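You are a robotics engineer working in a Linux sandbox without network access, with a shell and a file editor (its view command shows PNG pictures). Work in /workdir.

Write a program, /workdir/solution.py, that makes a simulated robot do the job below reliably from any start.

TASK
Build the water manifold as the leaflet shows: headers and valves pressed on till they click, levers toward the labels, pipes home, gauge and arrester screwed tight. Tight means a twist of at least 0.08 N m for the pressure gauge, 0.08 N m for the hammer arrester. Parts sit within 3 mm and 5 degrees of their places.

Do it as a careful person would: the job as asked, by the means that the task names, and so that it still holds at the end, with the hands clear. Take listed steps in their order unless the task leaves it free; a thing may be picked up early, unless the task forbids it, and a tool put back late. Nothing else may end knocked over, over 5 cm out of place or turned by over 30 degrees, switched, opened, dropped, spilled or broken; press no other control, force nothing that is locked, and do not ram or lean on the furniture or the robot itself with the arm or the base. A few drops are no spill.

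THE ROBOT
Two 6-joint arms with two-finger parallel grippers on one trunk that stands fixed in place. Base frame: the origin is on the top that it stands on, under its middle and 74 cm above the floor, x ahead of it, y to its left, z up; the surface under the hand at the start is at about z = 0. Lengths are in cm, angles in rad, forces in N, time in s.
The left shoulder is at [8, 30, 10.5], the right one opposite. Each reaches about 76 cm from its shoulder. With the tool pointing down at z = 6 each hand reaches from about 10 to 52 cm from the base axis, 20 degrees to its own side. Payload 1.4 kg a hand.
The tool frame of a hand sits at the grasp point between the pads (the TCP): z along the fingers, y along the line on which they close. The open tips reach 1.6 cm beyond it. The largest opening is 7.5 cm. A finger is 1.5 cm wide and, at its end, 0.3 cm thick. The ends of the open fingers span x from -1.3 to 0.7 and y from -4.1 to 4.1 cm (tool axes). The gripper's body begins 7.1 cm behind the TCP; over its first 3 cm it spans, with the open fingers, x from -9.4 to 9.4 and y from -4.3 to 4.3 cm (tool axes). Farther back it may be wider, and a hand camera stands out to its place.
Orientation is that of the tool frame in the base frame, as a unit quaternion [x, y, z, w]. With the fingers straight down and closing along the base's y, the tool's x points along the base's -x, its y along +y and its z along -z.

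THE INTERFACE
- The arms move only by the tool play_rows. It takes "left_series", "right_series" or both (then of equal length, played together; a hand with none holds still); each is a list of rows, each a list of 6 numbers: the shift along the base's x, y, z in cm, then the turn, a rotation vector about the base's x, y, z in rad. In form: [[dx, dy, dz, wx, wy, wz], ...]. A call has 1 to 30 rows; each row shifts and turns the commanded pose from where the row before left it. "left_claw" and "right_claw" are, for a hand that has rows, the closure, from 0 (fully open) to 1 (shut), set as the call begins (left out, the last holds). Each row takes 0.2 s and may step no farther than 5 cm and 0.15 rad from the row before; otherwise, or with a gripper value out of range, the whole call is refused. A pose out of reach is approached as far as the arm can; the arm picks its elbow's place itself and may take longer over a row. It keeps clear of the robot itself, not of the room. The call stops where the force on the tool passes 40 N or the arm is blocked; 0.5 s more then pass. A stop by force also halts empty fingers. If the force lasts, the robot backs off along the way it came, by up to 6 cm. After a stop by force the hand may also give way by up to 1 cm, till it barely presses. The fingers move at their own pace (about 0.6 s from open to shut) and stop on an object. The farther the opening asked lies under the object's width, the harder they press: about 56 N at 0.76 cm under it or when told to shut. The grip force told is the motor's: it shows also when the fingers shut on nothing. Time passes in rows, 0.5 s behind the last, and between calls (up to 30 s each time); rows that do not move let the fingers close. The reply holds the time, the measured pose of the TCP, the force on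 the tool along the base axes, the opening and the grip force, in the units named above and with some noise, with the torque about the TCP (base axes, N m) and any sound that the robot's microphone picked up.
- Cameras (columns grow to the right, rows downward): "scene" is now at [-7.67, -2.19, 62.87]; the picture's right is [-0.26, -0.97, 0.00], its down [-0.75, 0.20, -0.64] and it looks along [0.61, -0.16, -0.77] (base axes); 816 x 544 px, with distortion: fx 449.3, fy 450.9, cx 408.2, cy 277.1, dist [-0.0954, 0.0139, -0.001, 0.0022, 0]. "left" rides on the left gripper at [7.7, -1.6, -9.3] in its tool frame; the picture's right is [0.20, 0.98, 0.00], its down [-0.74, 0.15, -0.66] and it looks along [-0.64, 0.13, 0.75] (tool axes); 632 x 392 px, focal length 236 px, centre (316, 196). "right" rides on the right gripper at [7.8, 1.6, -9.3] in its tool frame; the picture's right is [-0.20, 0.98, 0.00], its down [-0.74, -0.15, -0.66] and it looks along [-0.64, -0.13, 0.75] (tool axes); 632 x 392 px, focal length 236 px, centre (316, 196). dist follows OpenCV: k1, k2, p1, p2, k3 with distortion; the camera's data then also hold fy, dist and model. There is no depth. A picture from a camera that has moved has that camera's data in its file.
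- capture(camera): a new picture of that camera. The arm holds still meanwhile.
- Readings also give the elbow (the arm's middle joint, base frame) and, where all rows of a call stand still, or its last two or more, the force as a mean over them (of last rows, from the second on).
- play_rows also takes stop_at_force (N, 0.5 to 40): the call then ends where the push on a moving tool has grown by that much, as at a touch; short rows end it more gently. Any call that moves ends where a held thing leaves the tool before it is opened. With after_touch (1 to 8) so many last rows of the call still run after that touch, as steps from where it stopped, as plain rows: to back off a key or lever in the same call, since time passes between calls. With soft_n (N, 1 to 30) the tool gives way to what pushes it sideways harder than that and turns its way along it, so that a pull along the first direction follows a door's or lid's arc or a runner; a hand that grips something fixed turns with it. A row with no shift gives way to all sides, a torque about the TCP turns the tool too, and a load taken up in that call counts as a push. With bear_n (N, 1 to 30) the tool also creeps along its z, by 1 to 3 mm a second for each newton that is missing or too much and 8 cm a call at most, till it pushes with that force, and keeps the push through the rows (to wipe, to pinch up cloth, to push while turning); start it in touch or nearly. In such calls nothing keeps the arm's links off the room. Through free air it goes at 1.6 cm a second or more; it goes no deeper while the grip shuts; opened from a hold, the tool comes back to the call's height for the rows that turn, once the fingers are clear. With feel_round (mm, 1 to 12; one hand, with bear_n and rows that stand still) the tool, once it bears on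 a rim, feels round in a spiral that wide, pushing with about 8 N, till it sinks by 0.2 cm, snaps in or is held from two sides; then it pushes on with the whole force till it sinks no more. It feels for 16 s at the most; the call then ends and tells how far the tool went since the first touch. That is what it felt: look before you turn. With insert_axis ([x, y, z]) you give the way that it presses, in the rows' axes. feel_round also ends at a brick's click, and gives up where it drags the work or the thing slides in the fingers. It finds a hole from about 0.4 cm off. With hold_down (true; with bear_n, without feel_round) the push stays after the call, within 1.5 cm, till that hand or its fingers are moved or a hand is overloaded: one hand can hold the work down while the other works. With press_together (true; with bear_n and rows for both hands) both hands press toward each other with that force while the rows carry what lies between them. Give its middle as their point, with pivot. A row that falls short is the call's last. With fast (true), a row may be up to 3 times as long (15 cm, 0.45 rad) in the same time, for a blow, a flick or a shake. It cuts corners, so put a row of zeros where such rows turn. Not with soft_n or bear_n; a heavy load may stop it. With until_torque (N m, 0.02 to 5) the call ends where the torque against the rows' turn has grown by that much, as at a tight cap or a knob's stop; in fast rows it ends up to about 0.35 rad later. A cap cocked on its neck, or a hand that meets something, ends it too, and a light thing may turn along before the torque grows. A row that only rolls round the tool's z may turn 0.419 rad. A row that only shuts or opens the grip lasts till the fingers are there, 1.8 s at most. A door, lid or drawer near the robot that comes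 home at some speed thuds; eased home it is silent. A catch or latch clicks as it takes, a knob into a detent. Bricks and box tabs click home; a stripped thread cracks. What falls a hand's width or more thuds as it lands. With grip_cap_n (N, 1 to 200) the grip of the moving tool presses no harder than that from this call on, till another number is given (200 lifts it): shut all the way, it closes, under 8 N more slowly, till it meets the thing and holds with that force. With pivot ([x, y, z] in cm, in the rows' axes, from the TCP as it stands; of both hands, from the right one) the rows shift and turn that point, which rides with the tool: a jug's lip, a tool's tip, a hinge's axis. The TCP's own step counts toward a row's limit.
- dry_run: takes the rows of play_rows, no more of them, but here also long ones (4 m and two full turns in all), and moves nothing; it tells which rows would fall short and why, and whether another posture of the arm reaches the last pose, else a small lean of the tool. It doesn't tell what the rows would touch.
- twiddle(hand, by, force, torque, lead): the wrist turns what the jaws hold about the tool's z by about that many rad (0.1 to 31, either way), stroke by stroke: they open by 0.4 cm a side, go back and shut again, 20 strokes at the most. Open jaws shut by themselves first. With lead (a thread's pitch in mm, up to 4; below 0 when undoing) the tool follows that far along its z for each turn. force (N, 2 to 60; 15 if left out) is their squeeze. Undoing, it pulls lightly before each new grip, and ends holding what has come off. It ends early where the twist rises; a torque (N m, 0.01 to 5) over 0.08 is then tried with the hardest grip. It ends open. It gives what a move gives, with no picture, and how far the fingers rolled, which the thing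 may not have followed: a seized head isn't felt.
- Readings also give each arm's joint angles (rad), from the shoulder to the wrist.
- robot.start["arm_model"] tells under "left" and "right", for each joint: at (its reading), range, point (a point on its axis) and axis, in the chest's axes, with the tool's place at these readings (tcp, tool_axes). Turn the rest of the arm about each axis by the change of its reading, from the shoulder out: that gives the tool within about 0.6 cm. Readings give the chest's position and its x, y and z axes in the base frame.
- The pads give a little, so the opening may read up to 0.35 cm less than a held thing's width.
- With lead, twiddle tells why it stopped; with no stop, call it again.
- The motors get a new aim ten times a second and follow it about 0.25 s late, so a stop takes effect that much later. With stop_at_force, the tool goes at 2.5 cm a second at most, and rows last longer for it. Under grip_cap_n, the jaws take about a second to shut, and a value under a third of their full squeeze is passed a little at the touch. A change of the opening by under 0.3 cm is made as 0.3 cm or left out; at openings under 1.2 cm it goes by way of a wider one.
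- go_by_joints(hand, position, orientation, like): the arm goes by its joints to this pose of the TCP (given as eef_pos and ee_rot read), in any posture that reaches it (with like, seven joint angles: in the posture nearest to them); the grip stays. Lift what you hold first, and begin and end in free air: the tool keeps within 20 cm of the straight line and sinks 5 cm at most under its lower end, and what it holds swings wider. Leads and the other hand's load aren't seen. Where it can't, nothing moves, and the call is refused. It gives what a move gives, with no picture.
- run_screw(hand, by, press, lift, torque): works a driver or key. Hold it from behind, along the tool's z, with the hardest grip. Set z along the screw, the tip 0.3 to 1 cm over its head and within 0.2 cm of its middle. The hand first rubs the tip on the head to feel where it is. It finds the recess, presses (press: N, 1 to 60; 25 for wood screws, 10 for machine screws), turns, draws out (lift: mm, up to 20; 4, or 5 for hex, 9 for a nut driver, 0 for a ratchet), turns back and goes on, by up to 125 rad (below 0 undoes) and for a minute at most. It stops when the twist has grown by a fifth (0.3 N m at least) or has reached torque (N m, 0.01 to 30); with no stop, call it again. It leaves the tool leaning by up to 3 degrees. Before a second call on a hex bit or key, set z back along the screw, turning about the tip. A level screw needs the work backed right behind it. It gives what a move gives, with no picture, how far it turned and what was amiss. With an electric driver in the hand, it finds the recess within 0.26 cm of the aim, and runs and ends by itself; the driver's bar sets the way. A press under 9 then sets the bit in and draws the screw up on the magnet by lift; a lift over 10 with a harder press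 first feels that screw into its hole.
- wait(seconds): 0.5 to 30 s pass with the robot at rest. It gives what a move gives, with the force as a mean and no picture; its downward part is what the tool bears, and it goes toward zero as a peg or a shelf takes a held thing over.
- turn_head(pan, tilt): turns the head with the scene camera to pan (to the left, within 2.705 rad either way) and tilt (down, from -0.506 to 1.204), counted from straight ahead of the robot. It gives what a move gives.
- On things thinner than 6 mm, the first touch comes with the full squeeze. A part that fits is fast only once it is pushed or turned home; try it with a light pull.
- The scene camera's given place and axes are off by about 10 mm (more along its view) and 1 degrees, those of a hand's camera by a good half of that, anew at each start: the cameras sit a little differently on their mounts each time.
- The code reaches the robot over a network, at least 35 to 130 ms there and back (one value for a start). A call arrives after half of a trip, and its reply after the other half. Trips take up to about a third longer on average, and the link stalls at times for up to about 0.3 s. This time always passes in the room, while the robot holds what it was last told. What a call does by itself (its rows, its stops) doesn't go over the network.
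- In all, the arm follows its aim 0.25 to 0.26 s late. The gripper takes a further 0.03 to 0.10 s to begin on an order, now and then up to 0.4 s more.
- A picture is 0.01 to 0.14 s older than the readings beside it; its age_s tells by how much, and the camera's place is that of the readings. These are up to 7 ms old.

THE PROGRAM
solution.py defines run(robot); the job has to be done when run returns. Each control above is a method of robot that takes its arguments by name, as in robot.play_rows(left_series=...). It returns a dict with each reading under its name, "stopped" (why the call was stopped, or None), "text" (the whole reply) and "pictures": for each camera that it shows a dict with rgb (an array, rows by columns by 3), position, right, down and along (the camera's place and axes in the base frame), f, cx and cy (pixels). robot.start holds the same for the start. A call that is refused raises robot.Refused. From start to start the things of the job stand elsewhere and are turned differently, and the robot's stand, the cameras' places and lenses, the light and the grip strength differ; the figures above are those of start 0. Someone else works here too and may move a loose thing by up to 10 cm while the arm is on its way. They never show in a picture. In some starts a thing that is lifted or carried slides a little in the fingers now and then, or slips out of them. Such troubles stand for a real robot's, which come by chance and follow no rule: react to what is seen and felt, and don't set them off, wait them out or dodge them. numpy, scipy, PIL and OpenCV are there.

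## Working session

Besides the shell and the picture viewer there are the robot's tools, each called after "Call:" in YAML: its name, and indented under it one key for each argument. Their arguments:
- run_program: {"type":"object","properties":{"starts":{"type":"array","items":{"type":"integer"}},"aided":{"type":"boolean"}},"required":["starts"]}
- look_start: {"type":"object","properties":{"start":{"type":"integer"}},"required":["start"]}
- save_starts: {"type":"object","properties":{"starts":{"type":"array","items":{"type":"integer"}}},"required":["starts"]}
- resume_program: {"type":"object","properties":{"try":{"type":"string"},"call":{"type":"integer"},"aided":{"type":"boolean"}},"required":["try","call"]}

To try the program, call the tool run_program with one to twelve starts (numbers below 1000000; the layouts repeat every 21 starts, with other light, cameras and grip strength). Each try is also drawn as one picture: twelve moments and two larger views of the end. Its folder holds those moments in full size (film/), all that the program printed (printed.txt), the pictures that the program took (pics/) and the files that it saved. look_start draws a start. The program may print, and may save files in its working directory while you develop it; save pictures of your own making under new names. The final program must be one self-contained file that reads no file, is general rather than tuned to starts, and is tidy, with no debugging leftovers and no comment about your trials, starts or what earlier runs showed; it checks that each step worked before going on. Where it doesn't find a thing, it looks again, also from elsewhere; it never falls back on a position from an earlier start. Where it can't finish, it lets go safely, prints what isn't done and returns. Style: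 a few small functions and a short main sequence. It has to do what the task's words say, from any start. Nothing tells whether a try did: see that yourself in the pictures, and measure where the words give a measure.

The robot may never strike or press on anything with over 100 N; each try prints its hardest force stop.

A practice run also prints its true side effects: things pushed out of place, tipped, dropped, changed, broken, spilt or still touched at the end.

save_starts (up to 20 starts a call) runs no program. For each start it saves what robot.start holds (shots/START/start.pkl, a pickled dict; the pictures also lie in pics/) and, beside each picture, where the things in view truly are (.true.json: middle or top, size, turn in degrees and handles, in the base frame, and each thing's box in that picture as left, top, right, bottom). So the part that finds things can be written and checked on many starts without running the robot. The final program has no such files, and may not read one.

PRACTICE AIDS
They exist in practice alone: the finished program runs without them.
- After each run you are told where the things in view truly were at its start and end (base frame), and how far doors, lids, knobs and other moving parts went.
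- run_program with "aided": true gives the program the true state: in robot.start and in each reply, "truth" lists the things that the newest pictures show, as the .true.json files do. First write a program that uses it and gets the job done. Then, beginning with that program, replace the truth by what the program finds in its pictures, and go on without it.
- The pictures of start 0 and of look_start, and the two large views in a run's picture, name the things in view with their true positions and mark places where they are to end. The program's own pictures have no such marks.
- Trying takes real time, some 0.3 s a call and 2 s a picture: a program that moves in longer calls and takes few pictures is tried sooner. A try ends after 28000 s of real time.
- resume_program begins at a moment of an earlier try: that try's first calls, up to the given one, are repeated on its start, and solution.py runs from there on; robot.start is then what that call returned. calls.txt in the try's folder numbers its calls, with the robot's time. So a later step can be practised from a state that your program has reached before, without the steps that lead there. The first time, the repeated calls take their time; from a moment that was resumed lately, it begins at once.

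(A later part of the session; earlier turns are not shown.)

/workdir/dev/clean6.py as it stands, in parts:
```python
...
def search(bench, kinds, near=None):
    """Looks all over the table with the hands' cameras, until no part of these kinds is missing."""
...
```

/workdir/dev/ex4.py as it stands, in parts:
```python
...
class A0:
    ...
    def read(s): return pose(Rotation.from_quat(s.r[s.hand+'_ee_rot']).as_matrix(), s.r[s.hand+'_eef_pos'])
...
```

```bash
cd /workdir; python3 - <<'EOF'
import glob,re
n=0;tot=0
for f in sorted(glob.glob('runs/02[467]*/log.txt')):
    L=[l for l in open(f).read().split('\n') if l.strip()]
    tot+=sum(' travel ' in l for l in L)
    for i,l in enumerate(L):
        if 'out of reach' in l and 'say' in l:
            j=i+1
            while j<len(L) and 'say' in L[j]: j+=1
            if j<len(L) and ' travel ' in L[j]:
                prev=[x for x in L[:i] if ' travel '+L[j].split()[4] in x]
                m=re.search(r'(\w+) hand out.*\(row (\d+): (.*?); short by (\S+) cm and (\S+) rad',l)
                if m and m[1]==L[j].split()[4]:
                    n+=1
                    P=lambda s:re.search(r'\[(.*?)\]',s)[1].split()
                    print(f[5:16],m[1][0],'row',m[2],m[3][-9:],m[4],m[5],'rest %.1fs'%(float(L[j].split()[0])-float(l.split()[0])),[round(float(x)) for x in P(prev[-1])] if prev else '','->',[round(float(x)) for x in P(L[j])],re.search(r'miss \[(.*?)\|',L[j])[1])
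print(n,tot)
EOF
```

```text
024_start0/ r row 29 ot's body 0.4 0.105 rest 4.5s [24, -22, 15] -> [17, -29, 9] -7.15 -0.39 -2.35
024_start0/ r row 1 ot's body 0.3 0.052 rest 3.0s [24, -22, 15] -> [17, -29, 9] -7.15 -0.39 -2.35
024_start0/ r row 1 ot's body 0.4 0.017 rest 0.7s [24, -22, 15] -> [17, -29, 9] -7.15 -0.39 -2.35
024_start0/ r row 3 ot's body 0.5 0.07 rest 3.0s [17, -29, 9] -> [17, -29, 9] -9.36 -11.47 -4.25
024_start0/ r row 1 ot's body 0.3 0.017 rest 0.7s [17, -29, 9] -> [17, -29, 9] -9.36 -11.47 -4.25
024_start14 r row 11 ot's body 0.3 0.087 rest 5.6s [23, -22, 12] -> [27, -29, 12] -0.20 0.07 0.04
024_start17 r row 27 ot's body 0.3 0.07 rest 6.6s [23, -15, 12] -> [26, -15, 12] -0.07 -0.04 0.30
024_start17 r row 1 ot's body 0.2 0.052 rest 4.9s [23, -15, 12] -> [26, -15, 12] -0.07 -0.04 0.30
024_start18 r row 22 ot's body 0.0 0.087 rest 3.2s [23, -28, 7] -> [20, -28, 13] -2.81 -0.87 3.10
024_start18 r row 1 ot's body 0.1 0.052 rest 1.7s [23, -28, 7] -> [20, -28, 13] -2.81 -0.87 3.10
024_start18 r row 1 ot's body 0.4 0.052 rest 0.0s [23, -28, 7] -> [20, -28, 13] -2.81 -0.87 3.10
024_start19 r row 20 ot's body 0.4 0.07 rest 8.4s [23, -22, 12] -> [26, -20, 11] 0.20 0.03 0.05
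024_start19 r row 3 ot's body 0.3 0.07 rest 6.4s [23, -22, 12] -> [26, -20, 11] 0.20 0.03 0.05
024_start20 r row 3 ot's body 0.3 0.105 rest 5.8s [24, -18, 12] -> [28, -27, 11] -0.12 0.00 -0.15
024_start3/ r row 20 ot's body 0.6 0.087 rest 12.5s [24, -20, 12] -> [23, -27, 9] -5.18 1.49 -2.78
024_start3/ r row 1 ot's body 0.6 0.14 rest 10.9s [24, -20, 12] -> [23, -27, 9] -5.18 1.49 -2.78
024_start3/ r row 3 ot's body 0.3 0.122 rest 9.0s [24, -20, 12] -> [23, -27, 9] -5.18 1.49 -2.78
024_start3/ r row 4 ot's body 0.5 0.052 rest 6.1s [24, -20, 12] -> [23, -27, 9] -5.18 1.49 -2.78
024_start3/ r row 5 ot's body 0.3 0.122 rest 3.7s [24, -20, 12] -> [23, -27, 9] -5.18 1.49 -2.78
024_start3/ r row 8 ot's body 0.3 0.14 rest 0.8s [24, -20, 12] -> [23, -27, 9] -5.18 1.49 -2.78
024_start30 r row 24 ot's body 0.2 0.105 rest 5.0s [22, -29, 7] -> [19, -25, 13] -2.22 -2.18 3.14
024_start30 r row 2 ot's body 0.4 0.14 rest 3.3s [22, -29, 7] -> [19, -25, 13] -2.22 -2.18 3.14
024_start30 r row 2 ot's body 0.4 0.087 rest 0.8s [22, -29, 7] -> [19, -25, 13] -2.22 -2.18 3.14
024_start34 r row 15 ot's body 0.4 0.07 rest 5.3s [27, -28, 14] -> [23, -20, 14] 0.14 0.07 0.37
024_start34 r row 13 ot's body 0.3 0.087 rest 2.6s [22, -31, 7] -> [20, -30, 11] -2.57 0.78 4.24
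024_start34 r row 2 ot's body 0.1 0.087 rest 0.9s [22, -31, 7] -> [20, -30, 11] -2.57 0.78 4.24
024_start34 r row 1 ot's body 0.5 0.035 rest 0.0s [22, -31, 7] -> [20, -30, 11] -2.57 0.78 4.24
024_start34 r row 1 ot's body 0.9 0.017 rest 0.9s [20, -30, 11] -> [20, -30, 11] 2.62 25.92 4.96
024_start34 r row 1 ot's body 0.8 0.017 rest 0.0s [20, -30, 11] -> [20, -30, 11] 2.62 25.92 4.96
026_start17 r row 26 ot's body 0.3 0.07 rest 7.5s [23, -15, 12] -> [22, -22, 11] -4.31 -7.33 -0.79
026_start17 r row 2 ot's body 0.7 0.14 rest 5.6s [23, -15, 12] -> [22, -22, 11] -4.31 -7.33 -0.79
026_start17 r row 3 ot's body 0.5 0.14 rest 3.5s [23, -15, 12] -> [22, -22, 11] -4.31 -7.33 -0.79
026_start17 r row 2 ot's body 0.3 0.052 rest 0.8s [23, -15, 12] -> [22, -22, 11] -4.31 -7.33 -0.79
026_start22 l row 14 ot's body 0.5 0.0 rest 0.8s [26, 42, 14] -> [11, -19, 7] -0.32 0.20 0.30
026_start25 r row 12 ot's body 0.2 0.07 rest 3.4s [24, -20, 7] -> [23, -22, 7] -1.49 0.96 0.49
026_start25 r row 2 ot's body 0.2 0.052 rest 0.8s [24, -20, 7] -> [23, -22, 7] -1.49 0.96 0.49
026_start25 r row 18 ot's body 0.1 0.052 rest 5.3s [25, -27, 7] -> [22, -25, 9] -3.26 -3.29 -0.70
026_start25 r row 1 ot's body 0.1 0.087 rest 3.7s [25, -27, 7] -> [22, -25, 9] -3.26 -3.29 -0.70
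026_start25 r row 3 ot's body 0.1 0.07 rest 0.9s [25, -27, 7] -> [22, -25, 9] -3.26 -3.29 -0.70
026_start26 r row 19 ot's body 0.2 0.087 rest 6.8s [30, -20, 14] -> [30, -29, 16] 0.62 0.19 1.23
026_start26 r row 1 ot's body 0.3 0.14 rest 5.9s [30, -20, 14] -> [30, -29, 16] 0.62 0.19 1.23
026_start26 r row 4 ot's body 0.2 0.105 rest 4.3s [30, -20, 14] -> [30, -29, 16] 0.62 0.19 1.23
026_start27 r row 27 ot's body 0.6 0.105 rest 8.2s [25, -22, 15] -> [25, -29, 12] -0.15 0.16 -0.03
026_start27 r row 2 ot's body 0.6 0.122 rest 6.3s [25, -22, 15] -> [25, -29, 12] -0.15 0.16 -0.03
026_start30 r row 10 other arm 0.9 0.0 rest 0.8s [21, 13, 6] -> [22, 14, 7] -0.10 -0.06 0.62
026_start32 r row 27 ot's body 0.6 0.105 rest 8.0s [25, -21, 15] -> [25, -28, 12] -0.28 0.25 0.04
026_start32 r row 2 ot's body 0.6 0.122 rest 6.3s [25, -21, 15] -> [25, -28, 12] -0.28 0.25 0.04
026_start32 r row 23 ot's body 0.1 0.087 rest 5.2s [23, -27, 7] -> [20, -26, 13] -2.43 -0.34 2.61
026_start32 r row 2 ot's body 0.1 0.122 rest 3.5s [23, -27, 7] -> [20, -26, 13] -2.43 -0.34 2.61
026_start32 r row 2 ot's body 0.2 0.052 rest 0.7s [23, -27, 7] -> [20, -26, 13] -2.43 -0.34 2.61
026_start33 r row 20 ot's body 0.3 0.105 rest 4.7s [24, -23, 15] -> [21, -24, 10] -2.58 -3.12 -0.93
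026_start33 r row 1 ot's body 0.7 0.122 rest 3.1s [24, -23, 15] -> [21, -24, 10] -2.58 -3.12 -0.93
026_start33 r row 1 ot's body 0.4 0.052 rest 0.8s [24, -23, 15] -> [21, -24, 10] -2.58 -3.12 -0.93
026_start33 l row 10 ot's body 0.6 0.087 rest 3.2s [23, 40, 6] -> [21, 38, 10] 1.48 1.23 3.89
026_start33 l row 1 ot's body 1.2 0.052 rest 0.8s [23, 40, 6] -> [21, 38, 10] 1.48 1.23 3.89
026_start37 r row 24 ot's body 0.4 0.087 rest 7.1s [23, -21, 13] -> [21, -25, 11] -5.73 -6.24 0.00
026_start37 r row 2 ot's body 0.6 0.122 rest 5.2s [23, -21, 13] -> [21, -25, 11] -5.73 -6.24 0.00
026_start37 r row 2 ot's body 0.5 0.14 rest 3.3s [23, -21, 13] -> [21, -25, 11] -5.73 -6.24 0.00
026_start37 r row 1 ot's body 0.6 0.052 rest 0.8s [23, -21, 13] -> [21, -25, 11] -5.73 -6.24 0.00
026_start37 r row 19 ot's body 0.2 0.105 rest 3.2s [30, -18, 15] -> [26, -26, 8] 0.27 2.86 -2.93
026_start37 r row 3 ot's body 0.3 0.14 rest 1.1s [30, -18, 15] -> [26, -26, 8] 0.27 2.86 -2.93
026_start37 r row 1 ot's body 0.9 0.07 rest 0.0s [30, -18, 15] -> [26, -26, 8] 0.27 2.86 -2.93
027_start38 r row 28 ot's body 0.3 0.105 rest 6.9s [24, -19, 15] -> [24, -28, 11] -0.05 0.12 -0.33
027_start38 r row 2 ot's body 0.5 0.105 rest 5.1s [24, -19, 15] -> [24, -28, 11] -0.05 0.12 -0.33
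027_start43 r row 22 ot's body 0.2 0.087 rest 4.7s [23, -26, 7] -> [20, -26, 10] -4.26 1.08 3.54
027_start43 r row 1 ot's body 0.4 0.14 rest 3.1s [23, -26, 7] -> [20, -26, 10] -4.26 1.08 3.54
027_start43 r row 1 ot's body 0.4 0.035 rest 0.8s [23, -26, 7] -> [20, -26, 10] -4.26 1.08 3.54
027_start43 l row 1 ot's body 2.8 0.052 rest 8.3s [12, -18, 7] -> [27, 44, 13] 0.62 0.55 -1.24
027_start43 l row 14 ot's body 0.4 0.0 rest 0.0s [27, 44, 13] -> [14, -17, 5] -0.42 -0.11 -1.67
027_start43 l row 4 ot's body 0.3 0.017 rest 8.3s [14, -17, 5] -> [28, 44, 13] 0.83 0.35 -1.32
027_start46 r row 22 ot's body 0.1 0.07 rest 5.2s [21, -26, 7] -> [18, -25, 13] -2.91 0.95 2.80
027_start46 r row 1 ot's body 0.2 0.105 rest 3.6s [21, -26, 7] -> [18, -25, 13] -2.91 0.95 2.80
027_start46 r row 3 ot's body 0.3 0.07 rest 0.8s [21, -26, 7] -> [18, -25, 13] -2.91 0.95 2.80
027_start48 r row 27 ot's body 0.5 0.105 rest 7.7s [26, -22, 15] -> [26, -29, 12] -0.26 0.34 -0.10
027_start48 r row 1 ot's body 0.3 0.052 rest 6.0s [26, -22, 15] -> [26, -29, 12] -0.26 0.34 -0.10
027_start50 r row 18 ot's body 0.6 0.07 rest 9.8s [22, -23, 12] -> [25, -21, 11] -0.05 0.15 0.04
027_start50 r row 2 ot's body 0.5 0.122 rest 8.1s [22, -23, 12] -> [25, -21, 11] -0.05 0.15 0.04
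027_start50 r row 18 ot's body 0.3 0.07 rest 3.2s [20, -49, 14] -> [21, -47, 8] -0.82 0.21 1.06
027_start50 r row 2 ot's body 0.4 0.087 rest 0.7s [20, -49, 14] -> [21, -47, 8] -0.82 0.21 1.06
027_start53 r row 28 ot's body 0.3 0.087 rest 5.2s [25, -21, 15] -> [19, -28, 9] -5.80 0.81 -2.30
027_start53 r row 2 ot's body 0.5 0.105 rest 3.4s [25, -21, 15] -> [19, -28, 9] -5.80 0.81 -2.30
027_start53 r row 1 ot's body 0.4 0.035 rest 0.9s [25, -21, 15] -> [19, -28, 9] -5.80 0.81 -2.30
027_start54 r row 23 ot's body 0.5 0.105 rest 6.5s [23, -19, 12] -> [21, -24, 11] -4.97 -6.25 -0.46
027_start54 r row 2 ot's body 0.6 0.14 rest 4.8s [23, -19, 12] -> [21, -24, 11] -4.97 -6.25 -0.46
027_start54 r row 2 ot's body 0.5 0.14 rest 3.0s [23, -19, 12] -> [21, -24, 11] -4.97 -6.25 -0.46
027_start54 r row 1 ot's body 0.6 0.052 rest 0.8s [23, -19, 12] -> [21, -24, 11] -4.97 -6.25 -0.46
027_start58 r row 23 ot's body 0.3 0.07 rest 6.7s [24, -20, 13] -> [21, -25, 12] -5.47 -6.08 0.23
027_start58 r row 2 ot's body 0.6 0.14 rest 4.9s [24, -20, 13] -> [21, -25, 12] -5.47 -6.08 0.23
027_start58 r row 1 ot's body 0.3 0.087 rest 3.2s [24, -20, 13] -> [21, -25, 12] -5.47 -6.08 0.23
027_start58 r row 1 ot's body 0.6 0.052 rest 0.8s [24, -20, 13] -> [21, -25, 12] -5.47 -6.08 0.23
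027_start58 r row 18 ot's body 0.2 0.07 rest 5.4s [30, -18, 15] -> [27, -26, 8] 0.38 2.74 -2.84
027_start58 r row 3 ot's body 0.2 0.087 rest 3.3s [30, -18, 15] -> [27, -26, 8] 0.38 2.74 -2.84
027_start58 r row 1 ot's body 1.0 0.07 rest 0.8s [30, -18, 15] -> [27, -26, 8] 0.38 2.74 -2.84
93 4246
```

```bash
cd /workdir; diff -r src src_bak6 && echo same; grep -n "bench.plate\|self.plate" src/*.py | cut -c1-170; cat dev/p1.py | head -30
```

```text
same
src/60_bench.py:12:        self.plate, self.built = None, PLATE.body
src/60_bench.py:19:        return [(body, self.plate) for body in (*FIXTURES, PLATE.body)] + [(p.kind.body, self.plate @ p.T) for p in self.mounted]
src/60_bench.py:36:        return [(p.kind.body, self.plate @ p.T) for p in self.mounted if p.kind.round] + [
src/60_bench.py:55:        x, y, _ = abs(apply(inv(self.plate), pts)).T
src/60_bench.py:59:        x, y, _ = apply(inv(self.plate), pts).T
src/60_bench.py:84:                bench.plate = frame(np.r_[T[:2, 3], PLATE_TOP], EZ, T[:3, 0])
src/60_bench.py:93:    seen = track(view, bench.built, bench.plate, arms + bench.before_landmark(), (1.5, 1.5, 1.5, 0.03, 0.03, 0.03))
src/60_bench.py:95:        view.T = bench.plate @ inv(seen.T) @ view.T
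src/60_bench.py:111:    racked = [Part(kind, bench.plate @ shift(hole)) for kind in KINDS if kind.family == "pipe" for hole in RACK_HOLES]
src/60_bench.py:237:    targets = apply(bench.plate, [(-3, y - 5 * SIDE[arm.hand], 0) for y in (-5, 5)])
src/60_bench.py:256:        rough = track(view, bench.built, bench.plate, others, (3, 3, 3, 0.1, 0.1, 0.1), 50 if len(sightings) < 3 else 20)
src/60_bench.py:257:        seen = fit(view, bench.built, rough.T, others, (3, 3, 3, 0.1, 0.1, 0.1), pivot=bench.plate[:3, 3])
src/60_bench.py:260:            sightings.append(SimpleNamespace(q=arm.q, plate=bench.plate, seen=inv(view.T) @ seen.T,
src/70_plan.py:126:    spots = apply(bench.plate, [(x, y, 0) for x in (-22, -13.7, -7, -1.5, 4, 10) for y in range(-40, 51, 5)])
src/70_plan.py:130:    costs += weight * norm(spots - apply(bench.plate, middle), axis=1)
src/70_plan.py:195:    ends = same_poses(Part(kind, bench.plate @ seat.T))[:len(SPINS)] if seat else []
src/80_steps.py:54:    spots = list(apply(bench.plate, LOOKOUTS))
src/80_steps.py:188:    seen = track(view, bench.built, bench.plate, hand + bench.before_landmark(), (0.3, 0.3, 0.3, 0.01, 0.01, 0.01), 12)
src/80_steps.py:189:    return seen.T @ inv(bench.plate) if seen.match > 0.4 else HERE
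src/80_steps.py:271:    body, home, off = seat.kind.body, bench.plate @ seat.T, drift(bench, view, hand)
src/80_steps.py:282:    home = bench.plate @ seat.T
src/80_steps.py:388:    T = bench.plate @ seat.T @ shift(height * EZ)
src/80_steps.py:406:    if bench.slack[seat] < 4 * np.pi and (T is None or misfit(seat.kind, T, bench.plate @ seat.T).height > 0.3):
src/90_main.py:17:        return other.kind.body.gap(apply(inv(other.T), [part.place, apply(bench.plate, seat.place)]), 0).min()
src/90_main.py:137:            if bench.plate is not None:
exec(open('/workdir/dev/dv2.py').read())
def desc(m,part=None):
    if not m: return 'NONE'
    T=m.start@m.grip.T; G=m.goal@m.grip.T
    return '%s steps %d h%s w%.1f/%.1f tilt %.0f->%.0f to %s up%.0f cost %.1f'%(m.arm.hand,m.steps,np.round(m.grip.middle,1),m.width,m.release,angle(T[:3,2],-EZ)/DEG,angle(G[:3,2],-EZ)/DEG,m.goal[:3,3].round(0),m.goal[2,2],m.cost)
def load_ck(f):
    d=pickle.load(open(f,'rb')); b=Bench.__new__(Bench); vars(b).update(d['rest']); b.looks=[]; b.plate,b.mounted,b.arms,b.built,b.slack=d['plate'],[],[],PLATE.body,{}
    for k in d['mounted']: b.add(SEATS[k])
    b.loose=[Part(kind_of(n),*r) for n,*r in d['loose']]
    for a in d['arms']: x=Arm.__new__(Arm); x.shunned=[]; vars(x).update(a); x.told=forward(x.hand,PARKED[x.hand]); b.arms.append(x)
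    return b
if __name__=='__main__':
    b=load_ck('/workdir/runs/013_start1/ck43.pkl')
    for seat in SEATS[:6]+SEATS[10:11]:
        c=[p for p in b.loose if p.kind is seat.kind]
        if not c: print(' no',seat.kind.name); b.add(seat); continue
        part=c[0]
        for i in range(4):
            t0=time.time(); m=plan(b,part,seat); print(' ',seat.kind.name[:12],part.place.round(0),desc(m,part),'cpu %.1f'%(time.time()-t0))
            if not m: break
            b.loose.remove(part); m.arm.hold(Part(part.kind,inv(m.grip.T)),m.grip); m.arm.width=m.grip.width
            t0=time.time(); m2=plan(b,Part(part.kind,shift(4*EZ)@m.start),seat,m.arm); print('     held',desc(m2),'cpu %.1f'%(time.time()-t0)); m.arm.hold(None)
            if m2.final: break
            part.T=m2.goal; b.loose.append(part)
        b.add(seat)
```

```bash
cd /workdir; ls; wc -l src/*; cat src/10_math* src/15_kin* src/20_body* src/30_kit*
```

```text
__pycache__
dev
log.txt
pics
runs
shots
solution.py
src
src_bak1
src_bak2
src_bak3
src_bak4
src_bak5
src_bak6
start0
v
   76 src/10_math.py
   53 src/15_kin.py
  107 src/20_body.py
  125 src/30_kit.py
  161 src/40_view.py
  175 src/45_find.py
  194 src/50_arm.py
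   21 src/55_seats.py
  264 src/60_bench.py
  244 src/70_plan.py
  410 src/80_steps.py
  142 src/90_main.py
 1972 total
"""Builds the kitchen water manifold. Lengths are in cm and angles in rad; poses are 4 x 4 matrices."""
from copy import copy
from dataclasses import dataclass, replace
from functools import cached_property, lru_cache
from itertools import product
from types import SimpleNamespace

import cv2
import numpy as np
from scipy.linalg import hadamard
from scipy.optimize import least_squares
from scipy.spatial import ConvexHull
from scipy.spatial.transform import Rotation

# ---------------------------------------------------------------- poses

EX, EY, EZ = np.eye(3)
HERE = np.eye(4)
DEG = np.pi / 180
norm = np.linalg.norm


def unit(v):
    v = np.asarray(v, float)
    return v / (norm(v) + 1e-12)


def rot(v):
    a = norm(v) + 1e-12
    x, y, z = np.asarray(v) / a
    K = np.array([[0, -z, y], [z, 0, -x], [-y, x, 0]])
    return np.eye(3) + np.sin(a) * K + (1 - np.cos(a)) * K @ K


def rotvec(R):
    return Rotation.from_matrix(R).as_rotvec()


def pose(R, p=(0, 0, 0)):
    T = np.zeros((*R.shape[:-2], 4, 4))
    T[..., :3, :3], T[..., :3, 3], T[..., 3, 3] = R, p, 1
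    return T


def shift(p):
    return pose(np.eye(3), p)


def turn(v, about=(0, 0, 0)):
    R = rot(v)
    return pose(R, about - R @ about)


def inv(T):
    return pose(T[:3, :3].T, -T[:3, :3].T @ T[:3, 3])


def apply(T, pts):
    return np.asarray(pts, float) @ T[:3, :3].T + T[:3, 3]


def frame(p, z, x):
    """The pose at p with this z axis, and its x axis as near to x as can be."""
    z = unit(z)
    x = unit(x - z * np.dot(x, z))
    return pose(np.column_stack([x, np.cross(z, x), z]), p)


def step_between(A, B):
    return np.r_[B[:3, 3] - A[:3, 3], rotvec(B[:3, :3] @ A[:3, :3].T)]


def angle(a, b):
    return np.arccos(np.clip(np.dot(unit(a), unit(b)), -1, 1))


# ---------------------------------------------------------------- kinematics

SIDE = {"left": -1.0, "right": 1.0}
Q_LOW = np.array([-2.583, -1.536, 0.035, -1.536, 0.035, -2.059])
Q_HIGH = np.array([3.019, 2.059, 3.054, 1.536, 3.107, 2.059])
UPPER, FORE, FORE_BEND = 26.4, np.hypot(24.5, 6.0), np.arctan2(6.0, 24.5)
WRIST, DOWN = np.array([-4.4, 0, -16.63]), np.diag([-1.0, 1.0, -1.0])


def hinge(axis, a):
    K, a = np.cross(np.eye(3), axis), np.asarray(a)[..., None, None]
    return np.eye(3) + np.sin(a) * K + (1 - np.cos(a)) * (K @ K)


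def links(hand, q):
    """The tool's pose, and the places of shoulder, elbow, fourth joint, wrist and the motor that sticks out from it.
    q may be an array of postures."""
    s, (q1, q2, q3, q4, q5, q6) = SIDE[hand], np.moveaxis(q, -1, 0)
    R1 = hinge(EZ, s * q1)
    shoulder = (6.0, -30 * s, 10.5) + 2 * R1[..., 0]
    elbow = shoulder + UPPER * (R1 @ hinge(EY, q2))[..., 2]
    fourth = elbow + FORE * (R1 @ hinge(EY, q2 + q3 - FORE_BEND))[..., 2]
    R4 = R1 @ hinge(EY, q2 + q3 + q4 - np.pi)
    wrist = fourth - 7.4 * R4[..., 2]
    R = R4 @ hinge(EX, s * (np.pi / 2 - q5)) @ hinge(EZ, -s * q6) @ DOWN
    return pose(R, wrist - R @ WRIST), (shoulder, elbow, fourth, wrist, wrist + 6 * R4[..., 0])


def forward(hand, q):
    return links(hand, q)[0]


def inverse(hand, T):
    """The joint angles for a tool pose, or for an array of them; a stretched arm where it is out of reach."""
    s, R = SIDE[hand], T[..., :3, :3] @ DOWN
    x, y, z = np.moveaxis(T[..., :3, :3] @ WRIST + T[..., :3, 3] - (6.0, -30 * s, 10.5), -1, 0)
    yaw = np.arctan2(y, x)
    cos, sin = np.cos(yaw)[..., None], np.sin(yaw)[..., None]
    ahead, aside = cos * R[..., 0, :] + sin * R[..., 1, :], cos * R[..., 1, :] - sin * R[..., 0, :]
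    pitch, lean = np.arctan2(ahead[..., 2], R[..., 2, 2]), np.arcsin(np.clip(aside[..., 2], -1, 1))
    u, v = np.hypot(x, y) - 2 + 7.4 * np.sin(pitch), z + 7.4 * np.cos(pitch)
    c = np.clip((u * u + v * v - UPPER ** 2 - FORE ** 2) / (2 * UPPER * FORE), -1, 1)
    bend = np.arccos(c)
    q2, q3 = np.arctan2(u, v) - np.arctan2(FORE * np.sin(bend), UPPER + FORE * c), bend + FORE_BEND
    roll = np.arctan2(aside[..., 0], aside[..., 1])
    return np.stack([s * yaw, q2, q3, pitch + np.pi - q2 - q3, np.pi / 2 + s * lean, -s * roll], -1)


def leeway(q):
    """How far postures are from the joints' limits and from a stretched elbow."""
    return np.minimum(np.minimum(q - Q_LOW, Q_HIGH - q).min(-1), q[..., 2] - FORE_BEND - 0.25)


# ---------------------------------------------------------------- shapes

# Each colour as (lightness, warmth, greenness); the last one stands for any background.
COLOURS = {"brass": (0, 1, 0.55), "copper": (0, 1, -0.48), "red": (0, 1, -1.4), "blue": (0, -0.5, -0.15),
           "wood": (0, 0.55, 0), "grey": (0, 0, 0), "white": (0.35, 0.15, 0), "dark": (-0.35, 0.1, 0),
           "cream": (0.3, 0.28, 0.14), "hole": (-0.45, 0.1, 0), "any": (0, 0.4, 0)}
BRASS, COPPER, RED, BLUE, WOOD, GREY, WHITE, DARK, CREAM, HOLE, ANY = range(len(COLOURS))
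SHADES = np.array(list(COLOURS.values()), np.float32)
ALONG_X, ALONG_Y = turn(90 * DEG * EY), turn(-90 * DEG * EX)


def lathe(outline, T=HERE, sides=24):
    """Corners of a round solid with this (radius, height) outline."""
    a = (np.arange(sides) + 0.5) * 2 * np.pi / sides
    k = 2 / (1 + np.cos(np.pi / sides))
    return apply(T, np.vstack([np.c_[k * r * np.cos(a), k * r * np.sin(a), 0 * a + z] for r, z in outline]))


def rod(r, z0, z1, T=HERE, sides=24):
    return lathe([(r, z0), (r, z1)], T, sides)


def box(x, y, z, bevel=0.0):
    lo, hi = np.array([x, y, z], float).T
    signs = np.array(list(product((-1, 1), repeat=3)))
    cuts = bevel * (1 - np.eye(3)) if bevel else [0.0]
    return np.vstack([(lo + hi) / 2 + signs * ((hi - lo) / 2 - cut) for cut in cuts])


class Body:
    """A rigid thing made of convex solids, each given as (colour, corners). spin tells how readily it turns
    about its z axis."""

    def __init__(self, solids, spin=0.0):
        self.solids, self.spin = solids, spin
        self.colour = np.array([c for c, _ in solids])
        self.verts = np.vstack([p for _, p in solids])
        planes, edges, first, v0, f0 = [], [], [], 0, 0
        for k, (_, pts) in enumerate(solids):
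            hull = ConvexHull(pts)
            eq, face = np.unique(hull.equations.round(5), axis=0, return_inverse=True)
            face = face.ravel()
            i, j = np.nonzero(face[:, None] < face[hull.neighbors])
            edges.append(np.c_[hull.simplices[i, (j + 1) % 3] + v0, hull.simplices[i, (j + 2) % 3] + v0,
                               face[i] + f0, face[hull.neighbors[i, j]] + f0, 0 * i + k])
            planes.append(eq)
            first.append(f0)
            v0, f0 = v0 + len(pts), f0 + len(eq)
        self.planes, self.edges = np.vstack(planes).astype(np.float32), np.vstack(edges)
        self.first = np.array(first)
        self.lo, self.hi = self.verts.min(0), self.verts.max(0)
        self.mid = (self.lo + self.hi) / 2

    def cast(self, eye, rays):
        """For each ray, how far along it the body begins (inf if it misses) and with which solid."""
        far, solid = np.full(len(rays), np.inf), np.zeros(len(rays), int)
        a, b = (self.lo - eye) / (rays + 1e-12), (self.hi - eye) / (rays + 1e-12)
        near = np.maximum(np.minimum(a, b).max(1), 0) <= np.maximum(a, b).min(1)
        if near.any():
            slope = np.float32(rays[near]) @ self.planes[:, :3].T + np.float32(1e-12)
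            t = -np.float32(self.planes[:, :3] @ eye + self.planes[:, 3]) / slope
            enter = np.maximum.reduceat(np.where(slope < 0, t, 0), self.first, axis=1)
            leave = np.minimum.reduceat(np.where(slope > 0, t, np.inf), self.first, axis=1)
            enter[enter >= leave] = np.inf
            far[near], solid[near] = enter.min(1), enter.argmin(1)
        return far, solid

    def gap(self, pts, within=3.0):
        """About how far points lie outside the body; beyond 'within', its bounding box stands for it."""
        gap = norm(np.maximum(np.maximum(self.lo - pts, pts - self.hi), 0), axis=1)
        near = gap < within
        if near.any():
            d = np.float32(pts[near]) @ self.planes[:, :3].T + self.planes[:, 3]
            gap[near] = np.maximum.reduceat(d, self.first, axis=1).min(1)
        return gap

    @cached_property
    def wire(self):
        """Points along the edges, about half a centimetre apart."""
        a, b = self.verts[self.edges[:, 0]], self.verts[self.edges[:, 1]]
        pts = np.vstack([self.verts] + [np.linspace(p, q, int(norm(q - p) / 0.6) + 2) for p, q in zip(a, b)])
        return pts[np.unique((pts / 0.4).round(), axis=0, return_index=True)[1]]

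    def rim(self, eye, spacing):
        """Points on the solids' outlines as seen from eye, with their edges."""
        facing = self.planes[:, :3] @ eye + self.planes[:, 3] > 0
        edges = self.edges[facing[self.edges[:, 2]] != facing[self.edges[:, 3]]]
        a, b = self.verts[edges[:, 0]], self.verts[edges[:, 1]]
        span = norm(np.cross(a - eye, b - eye), axis=1) / norm(a - eye, axis=1) / norm(b - eye, axis=1) + 1e-9
        ends = np.cumsum(span)
        at = np.arange(spacing / 2, span.sum() - 1e-6, spacing)
        k = np.searchsorted(ends, at)
        return b[k] + (a - b)[k] * ((ends[k] - at) / span[k])[:, None], edges[k]


def clearance(things, scene, enough=3.0):
    """About the smallest gap between two scenes, each a list of (body, pose); 'enough' if it is wider."""
    least = enough
    for (a, A), (b, B) in product(things, scene):
        for p, q, T in ((a, b, inv(B) @ A), (b, a, inv(A) @ B)):
            pts = apply(T, p.verts)
            if max((pts.min(0) - q.hi).max(), (q.lo - pts.max(0)).max()) > least:
                break
            least = min(least, q.gap(apply(T, p.wire), max(least, 0.01)).min())
    return least


# ---------------------------------------------------------------- the kit
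# A part's frame has its origin under the part and is turned as the part sits on the plate: x away from the
# labels, y toward the inlets. The plate's frame has its origin in the middle of its top.

PITCH = 5.5
BOARD_TOP, PLATE_TOP = 0.9, 1.8
COLD_ROW, HOT_ROW, FIRST_OUTLET = -3.5, 6.5, 8.8
RACK_HOLES = [(x, y, BOARD_TOP - PLATE_TOP) for x in (4.5, 11.5) for y in (-25, -31, -37)]


def stud_at(outlets):
    return -PITCH * (outlets - 1) - 6.3


def header_body(band, outlets):
    axis, stud = shift(1.6 * EZ) @ ALONG_Y, stud_at(outlets)
    solids = [(COPPER, rod(1.4, stud + 4.6, 2.8, axis)), (band, rod(1.4, stud + 3.0, stud + 4.6, axis)),
              (COPPER, rod(1.4, stud + 1.4, stud + 3.0, axis)), (COPPER, rod(1.1, 5.6, 7.6, axis)),
              (BRASS, box((-1.6, 1.6), (2.8, 5.6), (0, 3.2), 0.2)),
              (BRASS, box((-1.6, 1.6), (stud - 1.4, stud + 1.4), (0, 3.2), 0.2)),
              (BRASS, rod(0.47, 3.2, 4.35, shift(stud * EY), 16))]
    for k in range(outlets):
        at = shift(-PITCH * k * EY)
        solids += [(COPPER, lathe([(0.78, 3.35), (0.78, 5.5), (0.68, 5.6)], at, 16)), (COPPER, rod(1, 2, 3.35, at, 16))]
    return Body(solids)


def valve_body(lever):
    return Body([(WHITE, rod(1.15, 0, 0.3)), (WHITE, rod(1.15, 6.5, 6.8)),
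                 (BRASS, rod(1.16, 0.3, 2.4)), (BRASS, rod(1.16, 4.4, 6.5)),
                 (BRASS, lathe([(1.0, 2.4), (1.1, 3.4), (1.0, 4.4)], sides=16)),
                 (BRASS, rod(0.5, -1.8, -0.9, shift(3.4 * EZ) @ ALONG_X, 12)),
                 (lever, box((-2.22, -1.8), (-0.7, 0.7), (2.7, 6.4), 0.12))], spin=0.2)


def pipe_body(colour):
    return Body([(colour, rod(0.787, 0, 9)), *((HOLE, rod(0.56, z - 0.005, z + 0.005)) for z in (0, 9))])


def plate_body():
    def label(colour, x, y, height, width):
        return colour, box((x - height / 2, x + height / 2), (y - width / 2, y + width / 2), (-0.01, 0.005))

    solids = [(GREY, box((-10, 10), (-18, 18), (-0.4, 0)))]
    for row, outlets, colour in ((COLD_ROW, 4, BLUE), (HOT_ROW, 2, RED)):
        stud = FIRST_OUTLET + stud_at(outlets)
        solids += [label(CREAM, row - 3.8, FIRST_OUTLET - PITCH * k, 1.85, 4.65) for k in range(outlets)]
        solids += [label(colour, row - 3.8, stud, 2.0, 5.0)]
        prong = [(1.45, 0), (1.95, 0), (1.45, 2.13), (1.7, 2.72), (1.95, 2.72)]
        for y, side in product((FIRST_OUTLET + 2.2, stud + 2.0), (-1, 1)):
            solids.append((WHITE, np.array([(row + side * x, y + b, z) for x, z in prong for b in (-0.58, 0.58)])))
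    return Body(solids)


def fixture_bodies():
    """What comes with the plate, in its frame: table, board, pipe rack, pegs and leaflet."""
    top = BOARD_TOP - PLATE_TOP
    pegs = [(x, y) for x in (-12.5, -5) for y in (-24, -31, -38)] + [(-6, 38), (6, 38)]
    leaflet = [(x, y, z) for x, z in ((17.6, -PLATE_TOP), (30, 26), (42, -PLATE_TOP)) for y in (-21, 21)]
    return [Body([solid]) for solid in (
        (WOOD, box((-46, 38), (-58, 58), (-6, -PLATE_TOP))), (WOOD, box((-17.5, 17.5), (-44, 44), (-PLATE_TOP, top))),
        (WOOD, box((2.5, 13.5), (-39.5, -22.5), (top, top + 1.8))), (WHITE, np.array(leaflet)),
        *((WOOD, rod(0.65, top, top + 1.0, shift((x, y, 0)), 8)) for x, y in pegs))]


@lru_cache(None)
def finger_body(width):
    """The fingers and the palm, in the tool's frame."""
    levels = ((1.6, 0, 0.3, -0.43), (-0.74, 0.03, 0.66, -2.37), (-5.2, 0.42, 2.45, -6.7), (-6.1, 0.45, 2.45, -7.7))
    solids = []
    for side in (-1, 1):
        rings = [[(x, side * (width / 2 + y), z) for x in (0.7, back) for y in ys] for z, *ys, back in levels]
        solids += [(DARK, np.array(a + b)) for a, b in zip(rings, rings[1:])]
    return Body(solids + [(ANY, box((-9.4, 0.75), (-width / 2 - 2.5, -width / 2 + 2.5), (-7.4, -6.2))),
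                          (ANY, box((-9.4, -4), (width / 2 - 2.5, width / 2 + 2.5), (-7.4, -6.2))),
                          (ANY, box((-7.5, -1.2), (-4.9, 4.9), (-10.1, -7)))])


@lru_cache(None)
def hand_body(width):
    """All of the hand, with its camera and wrist."""
    return Body(finger_body(width).solids + [(ANY, box((6, 9.4), (-3.2, 3.2), (-13, -7.1))),
                                             (ANY, box((-8.5, 9.4), (-3.2, 3.2), (-15, -11))),
                                             (ANY, rod(4, -20.5, -15, shift(WRIST[0] * EX), 8))])


@dataclass(eq=False)
class Kind:
    """A sort of part: its shape, the colour to look for, and the ways in which it may rest."""
    name: str
    family: str
    body: Body
    key: int
    rests: tuple
    weight: float
    round: bool = False


FIXTURES = fixture_bodies()
LINKS = [Body([(DARK, rod(radius, -3.5, length + 3.5, sides=8))])
         for radius, length in ((4.2, 7), (4.2, UPPER), (4.2, FORE), (4.2, 7.4), (3.2, 6))]
TRUNK = [(Body([(DARK, solid)]), HERE) for solid in (
    rod(3, 0, 60, shift((-3, 0, 0)), 8), box((-6, 6), (-25, 25), (0, 3)), box((2.4, 9.6), (-40, 40), (0, 1)),
    *(rod(4, 0, 8, shift((6, y, 0)), 12) for y in (-30, 30)))]
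UPRIGHT, ON_END = HERE, turn(np.pi * EX)
HEADER_RESTS = (UPRIGHT, ALONG_X, inv(ALONG_X))
SHAKY = (ON_END, *(turn(roll * DEG * EY) @ ALONG_Y for roll in (-90, 90)))  # too unsteady to put a part down in
DROOP = 13 * DEG  # how far the lever of a lying valve hangs down
VALVE_RESTS = (*(turn(roll * EY) @ ALONG_Y for roll in (-DROOP, DROOP - np.pi)), UPRIGHT, *SHAKY)
NUT = (BRASS, rod(1.03, 0, 1.3))
PLATE = Kind("mounting plate", "plate", plate_body(), BLUE, (UPRIGHT,), 0)
COLD = Kind("cold water header", "header", header_body(BLUE, 4), BLUE, HEADER_RESTS, 6.3)
HOT = Kind("hot water header", "header", header_body(RED, 2), RED, HEADER_RESTS, 5.2)
GAUGE = Kind("pressure gauge", "gauge", Body([
    (WHITE, rod(2.29, 4.5, 4.6, sides=36)), (DARK, rod(2.5, 2.4, 4.55, sides=36)), NUT,
    (BRASS, rod(0.52, 1.3, 2.4, sides=12))]), GREY, (UPRIGHT, ON_END, ALONG_X), 1.4, True)
ARRESTER = Kind("hammer arrester", "arrester", Body([
    (COPPER, lathe([(0.8, 1.3), (1.24, 2.0), (1.24, 8.45), (0.37, 9.4)])), NUT]), COPPER, (ALONG_X, UPRIGHT), 1.6, True)
BLUE_VALVE, RED_VALVE = (Kind(name + " lever valve", "valve", valve_body(colour), BRASS, VALVE_RESTS, 1.3)
                         for name, colour in (("blue", BLUE), ("red", RED)))
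BLUE_PIPE, RED_PIPE, WHITE_PIPE = (
    Kind(name + " plastic pipe", "pipe", pipe_body(colour), min(colour, GREY), (UPRIGHT, ALONG_X), 0.1, True)
    for name, colour in (("blue", BLUE), ("red", RED), ("white", WHITE)))
```

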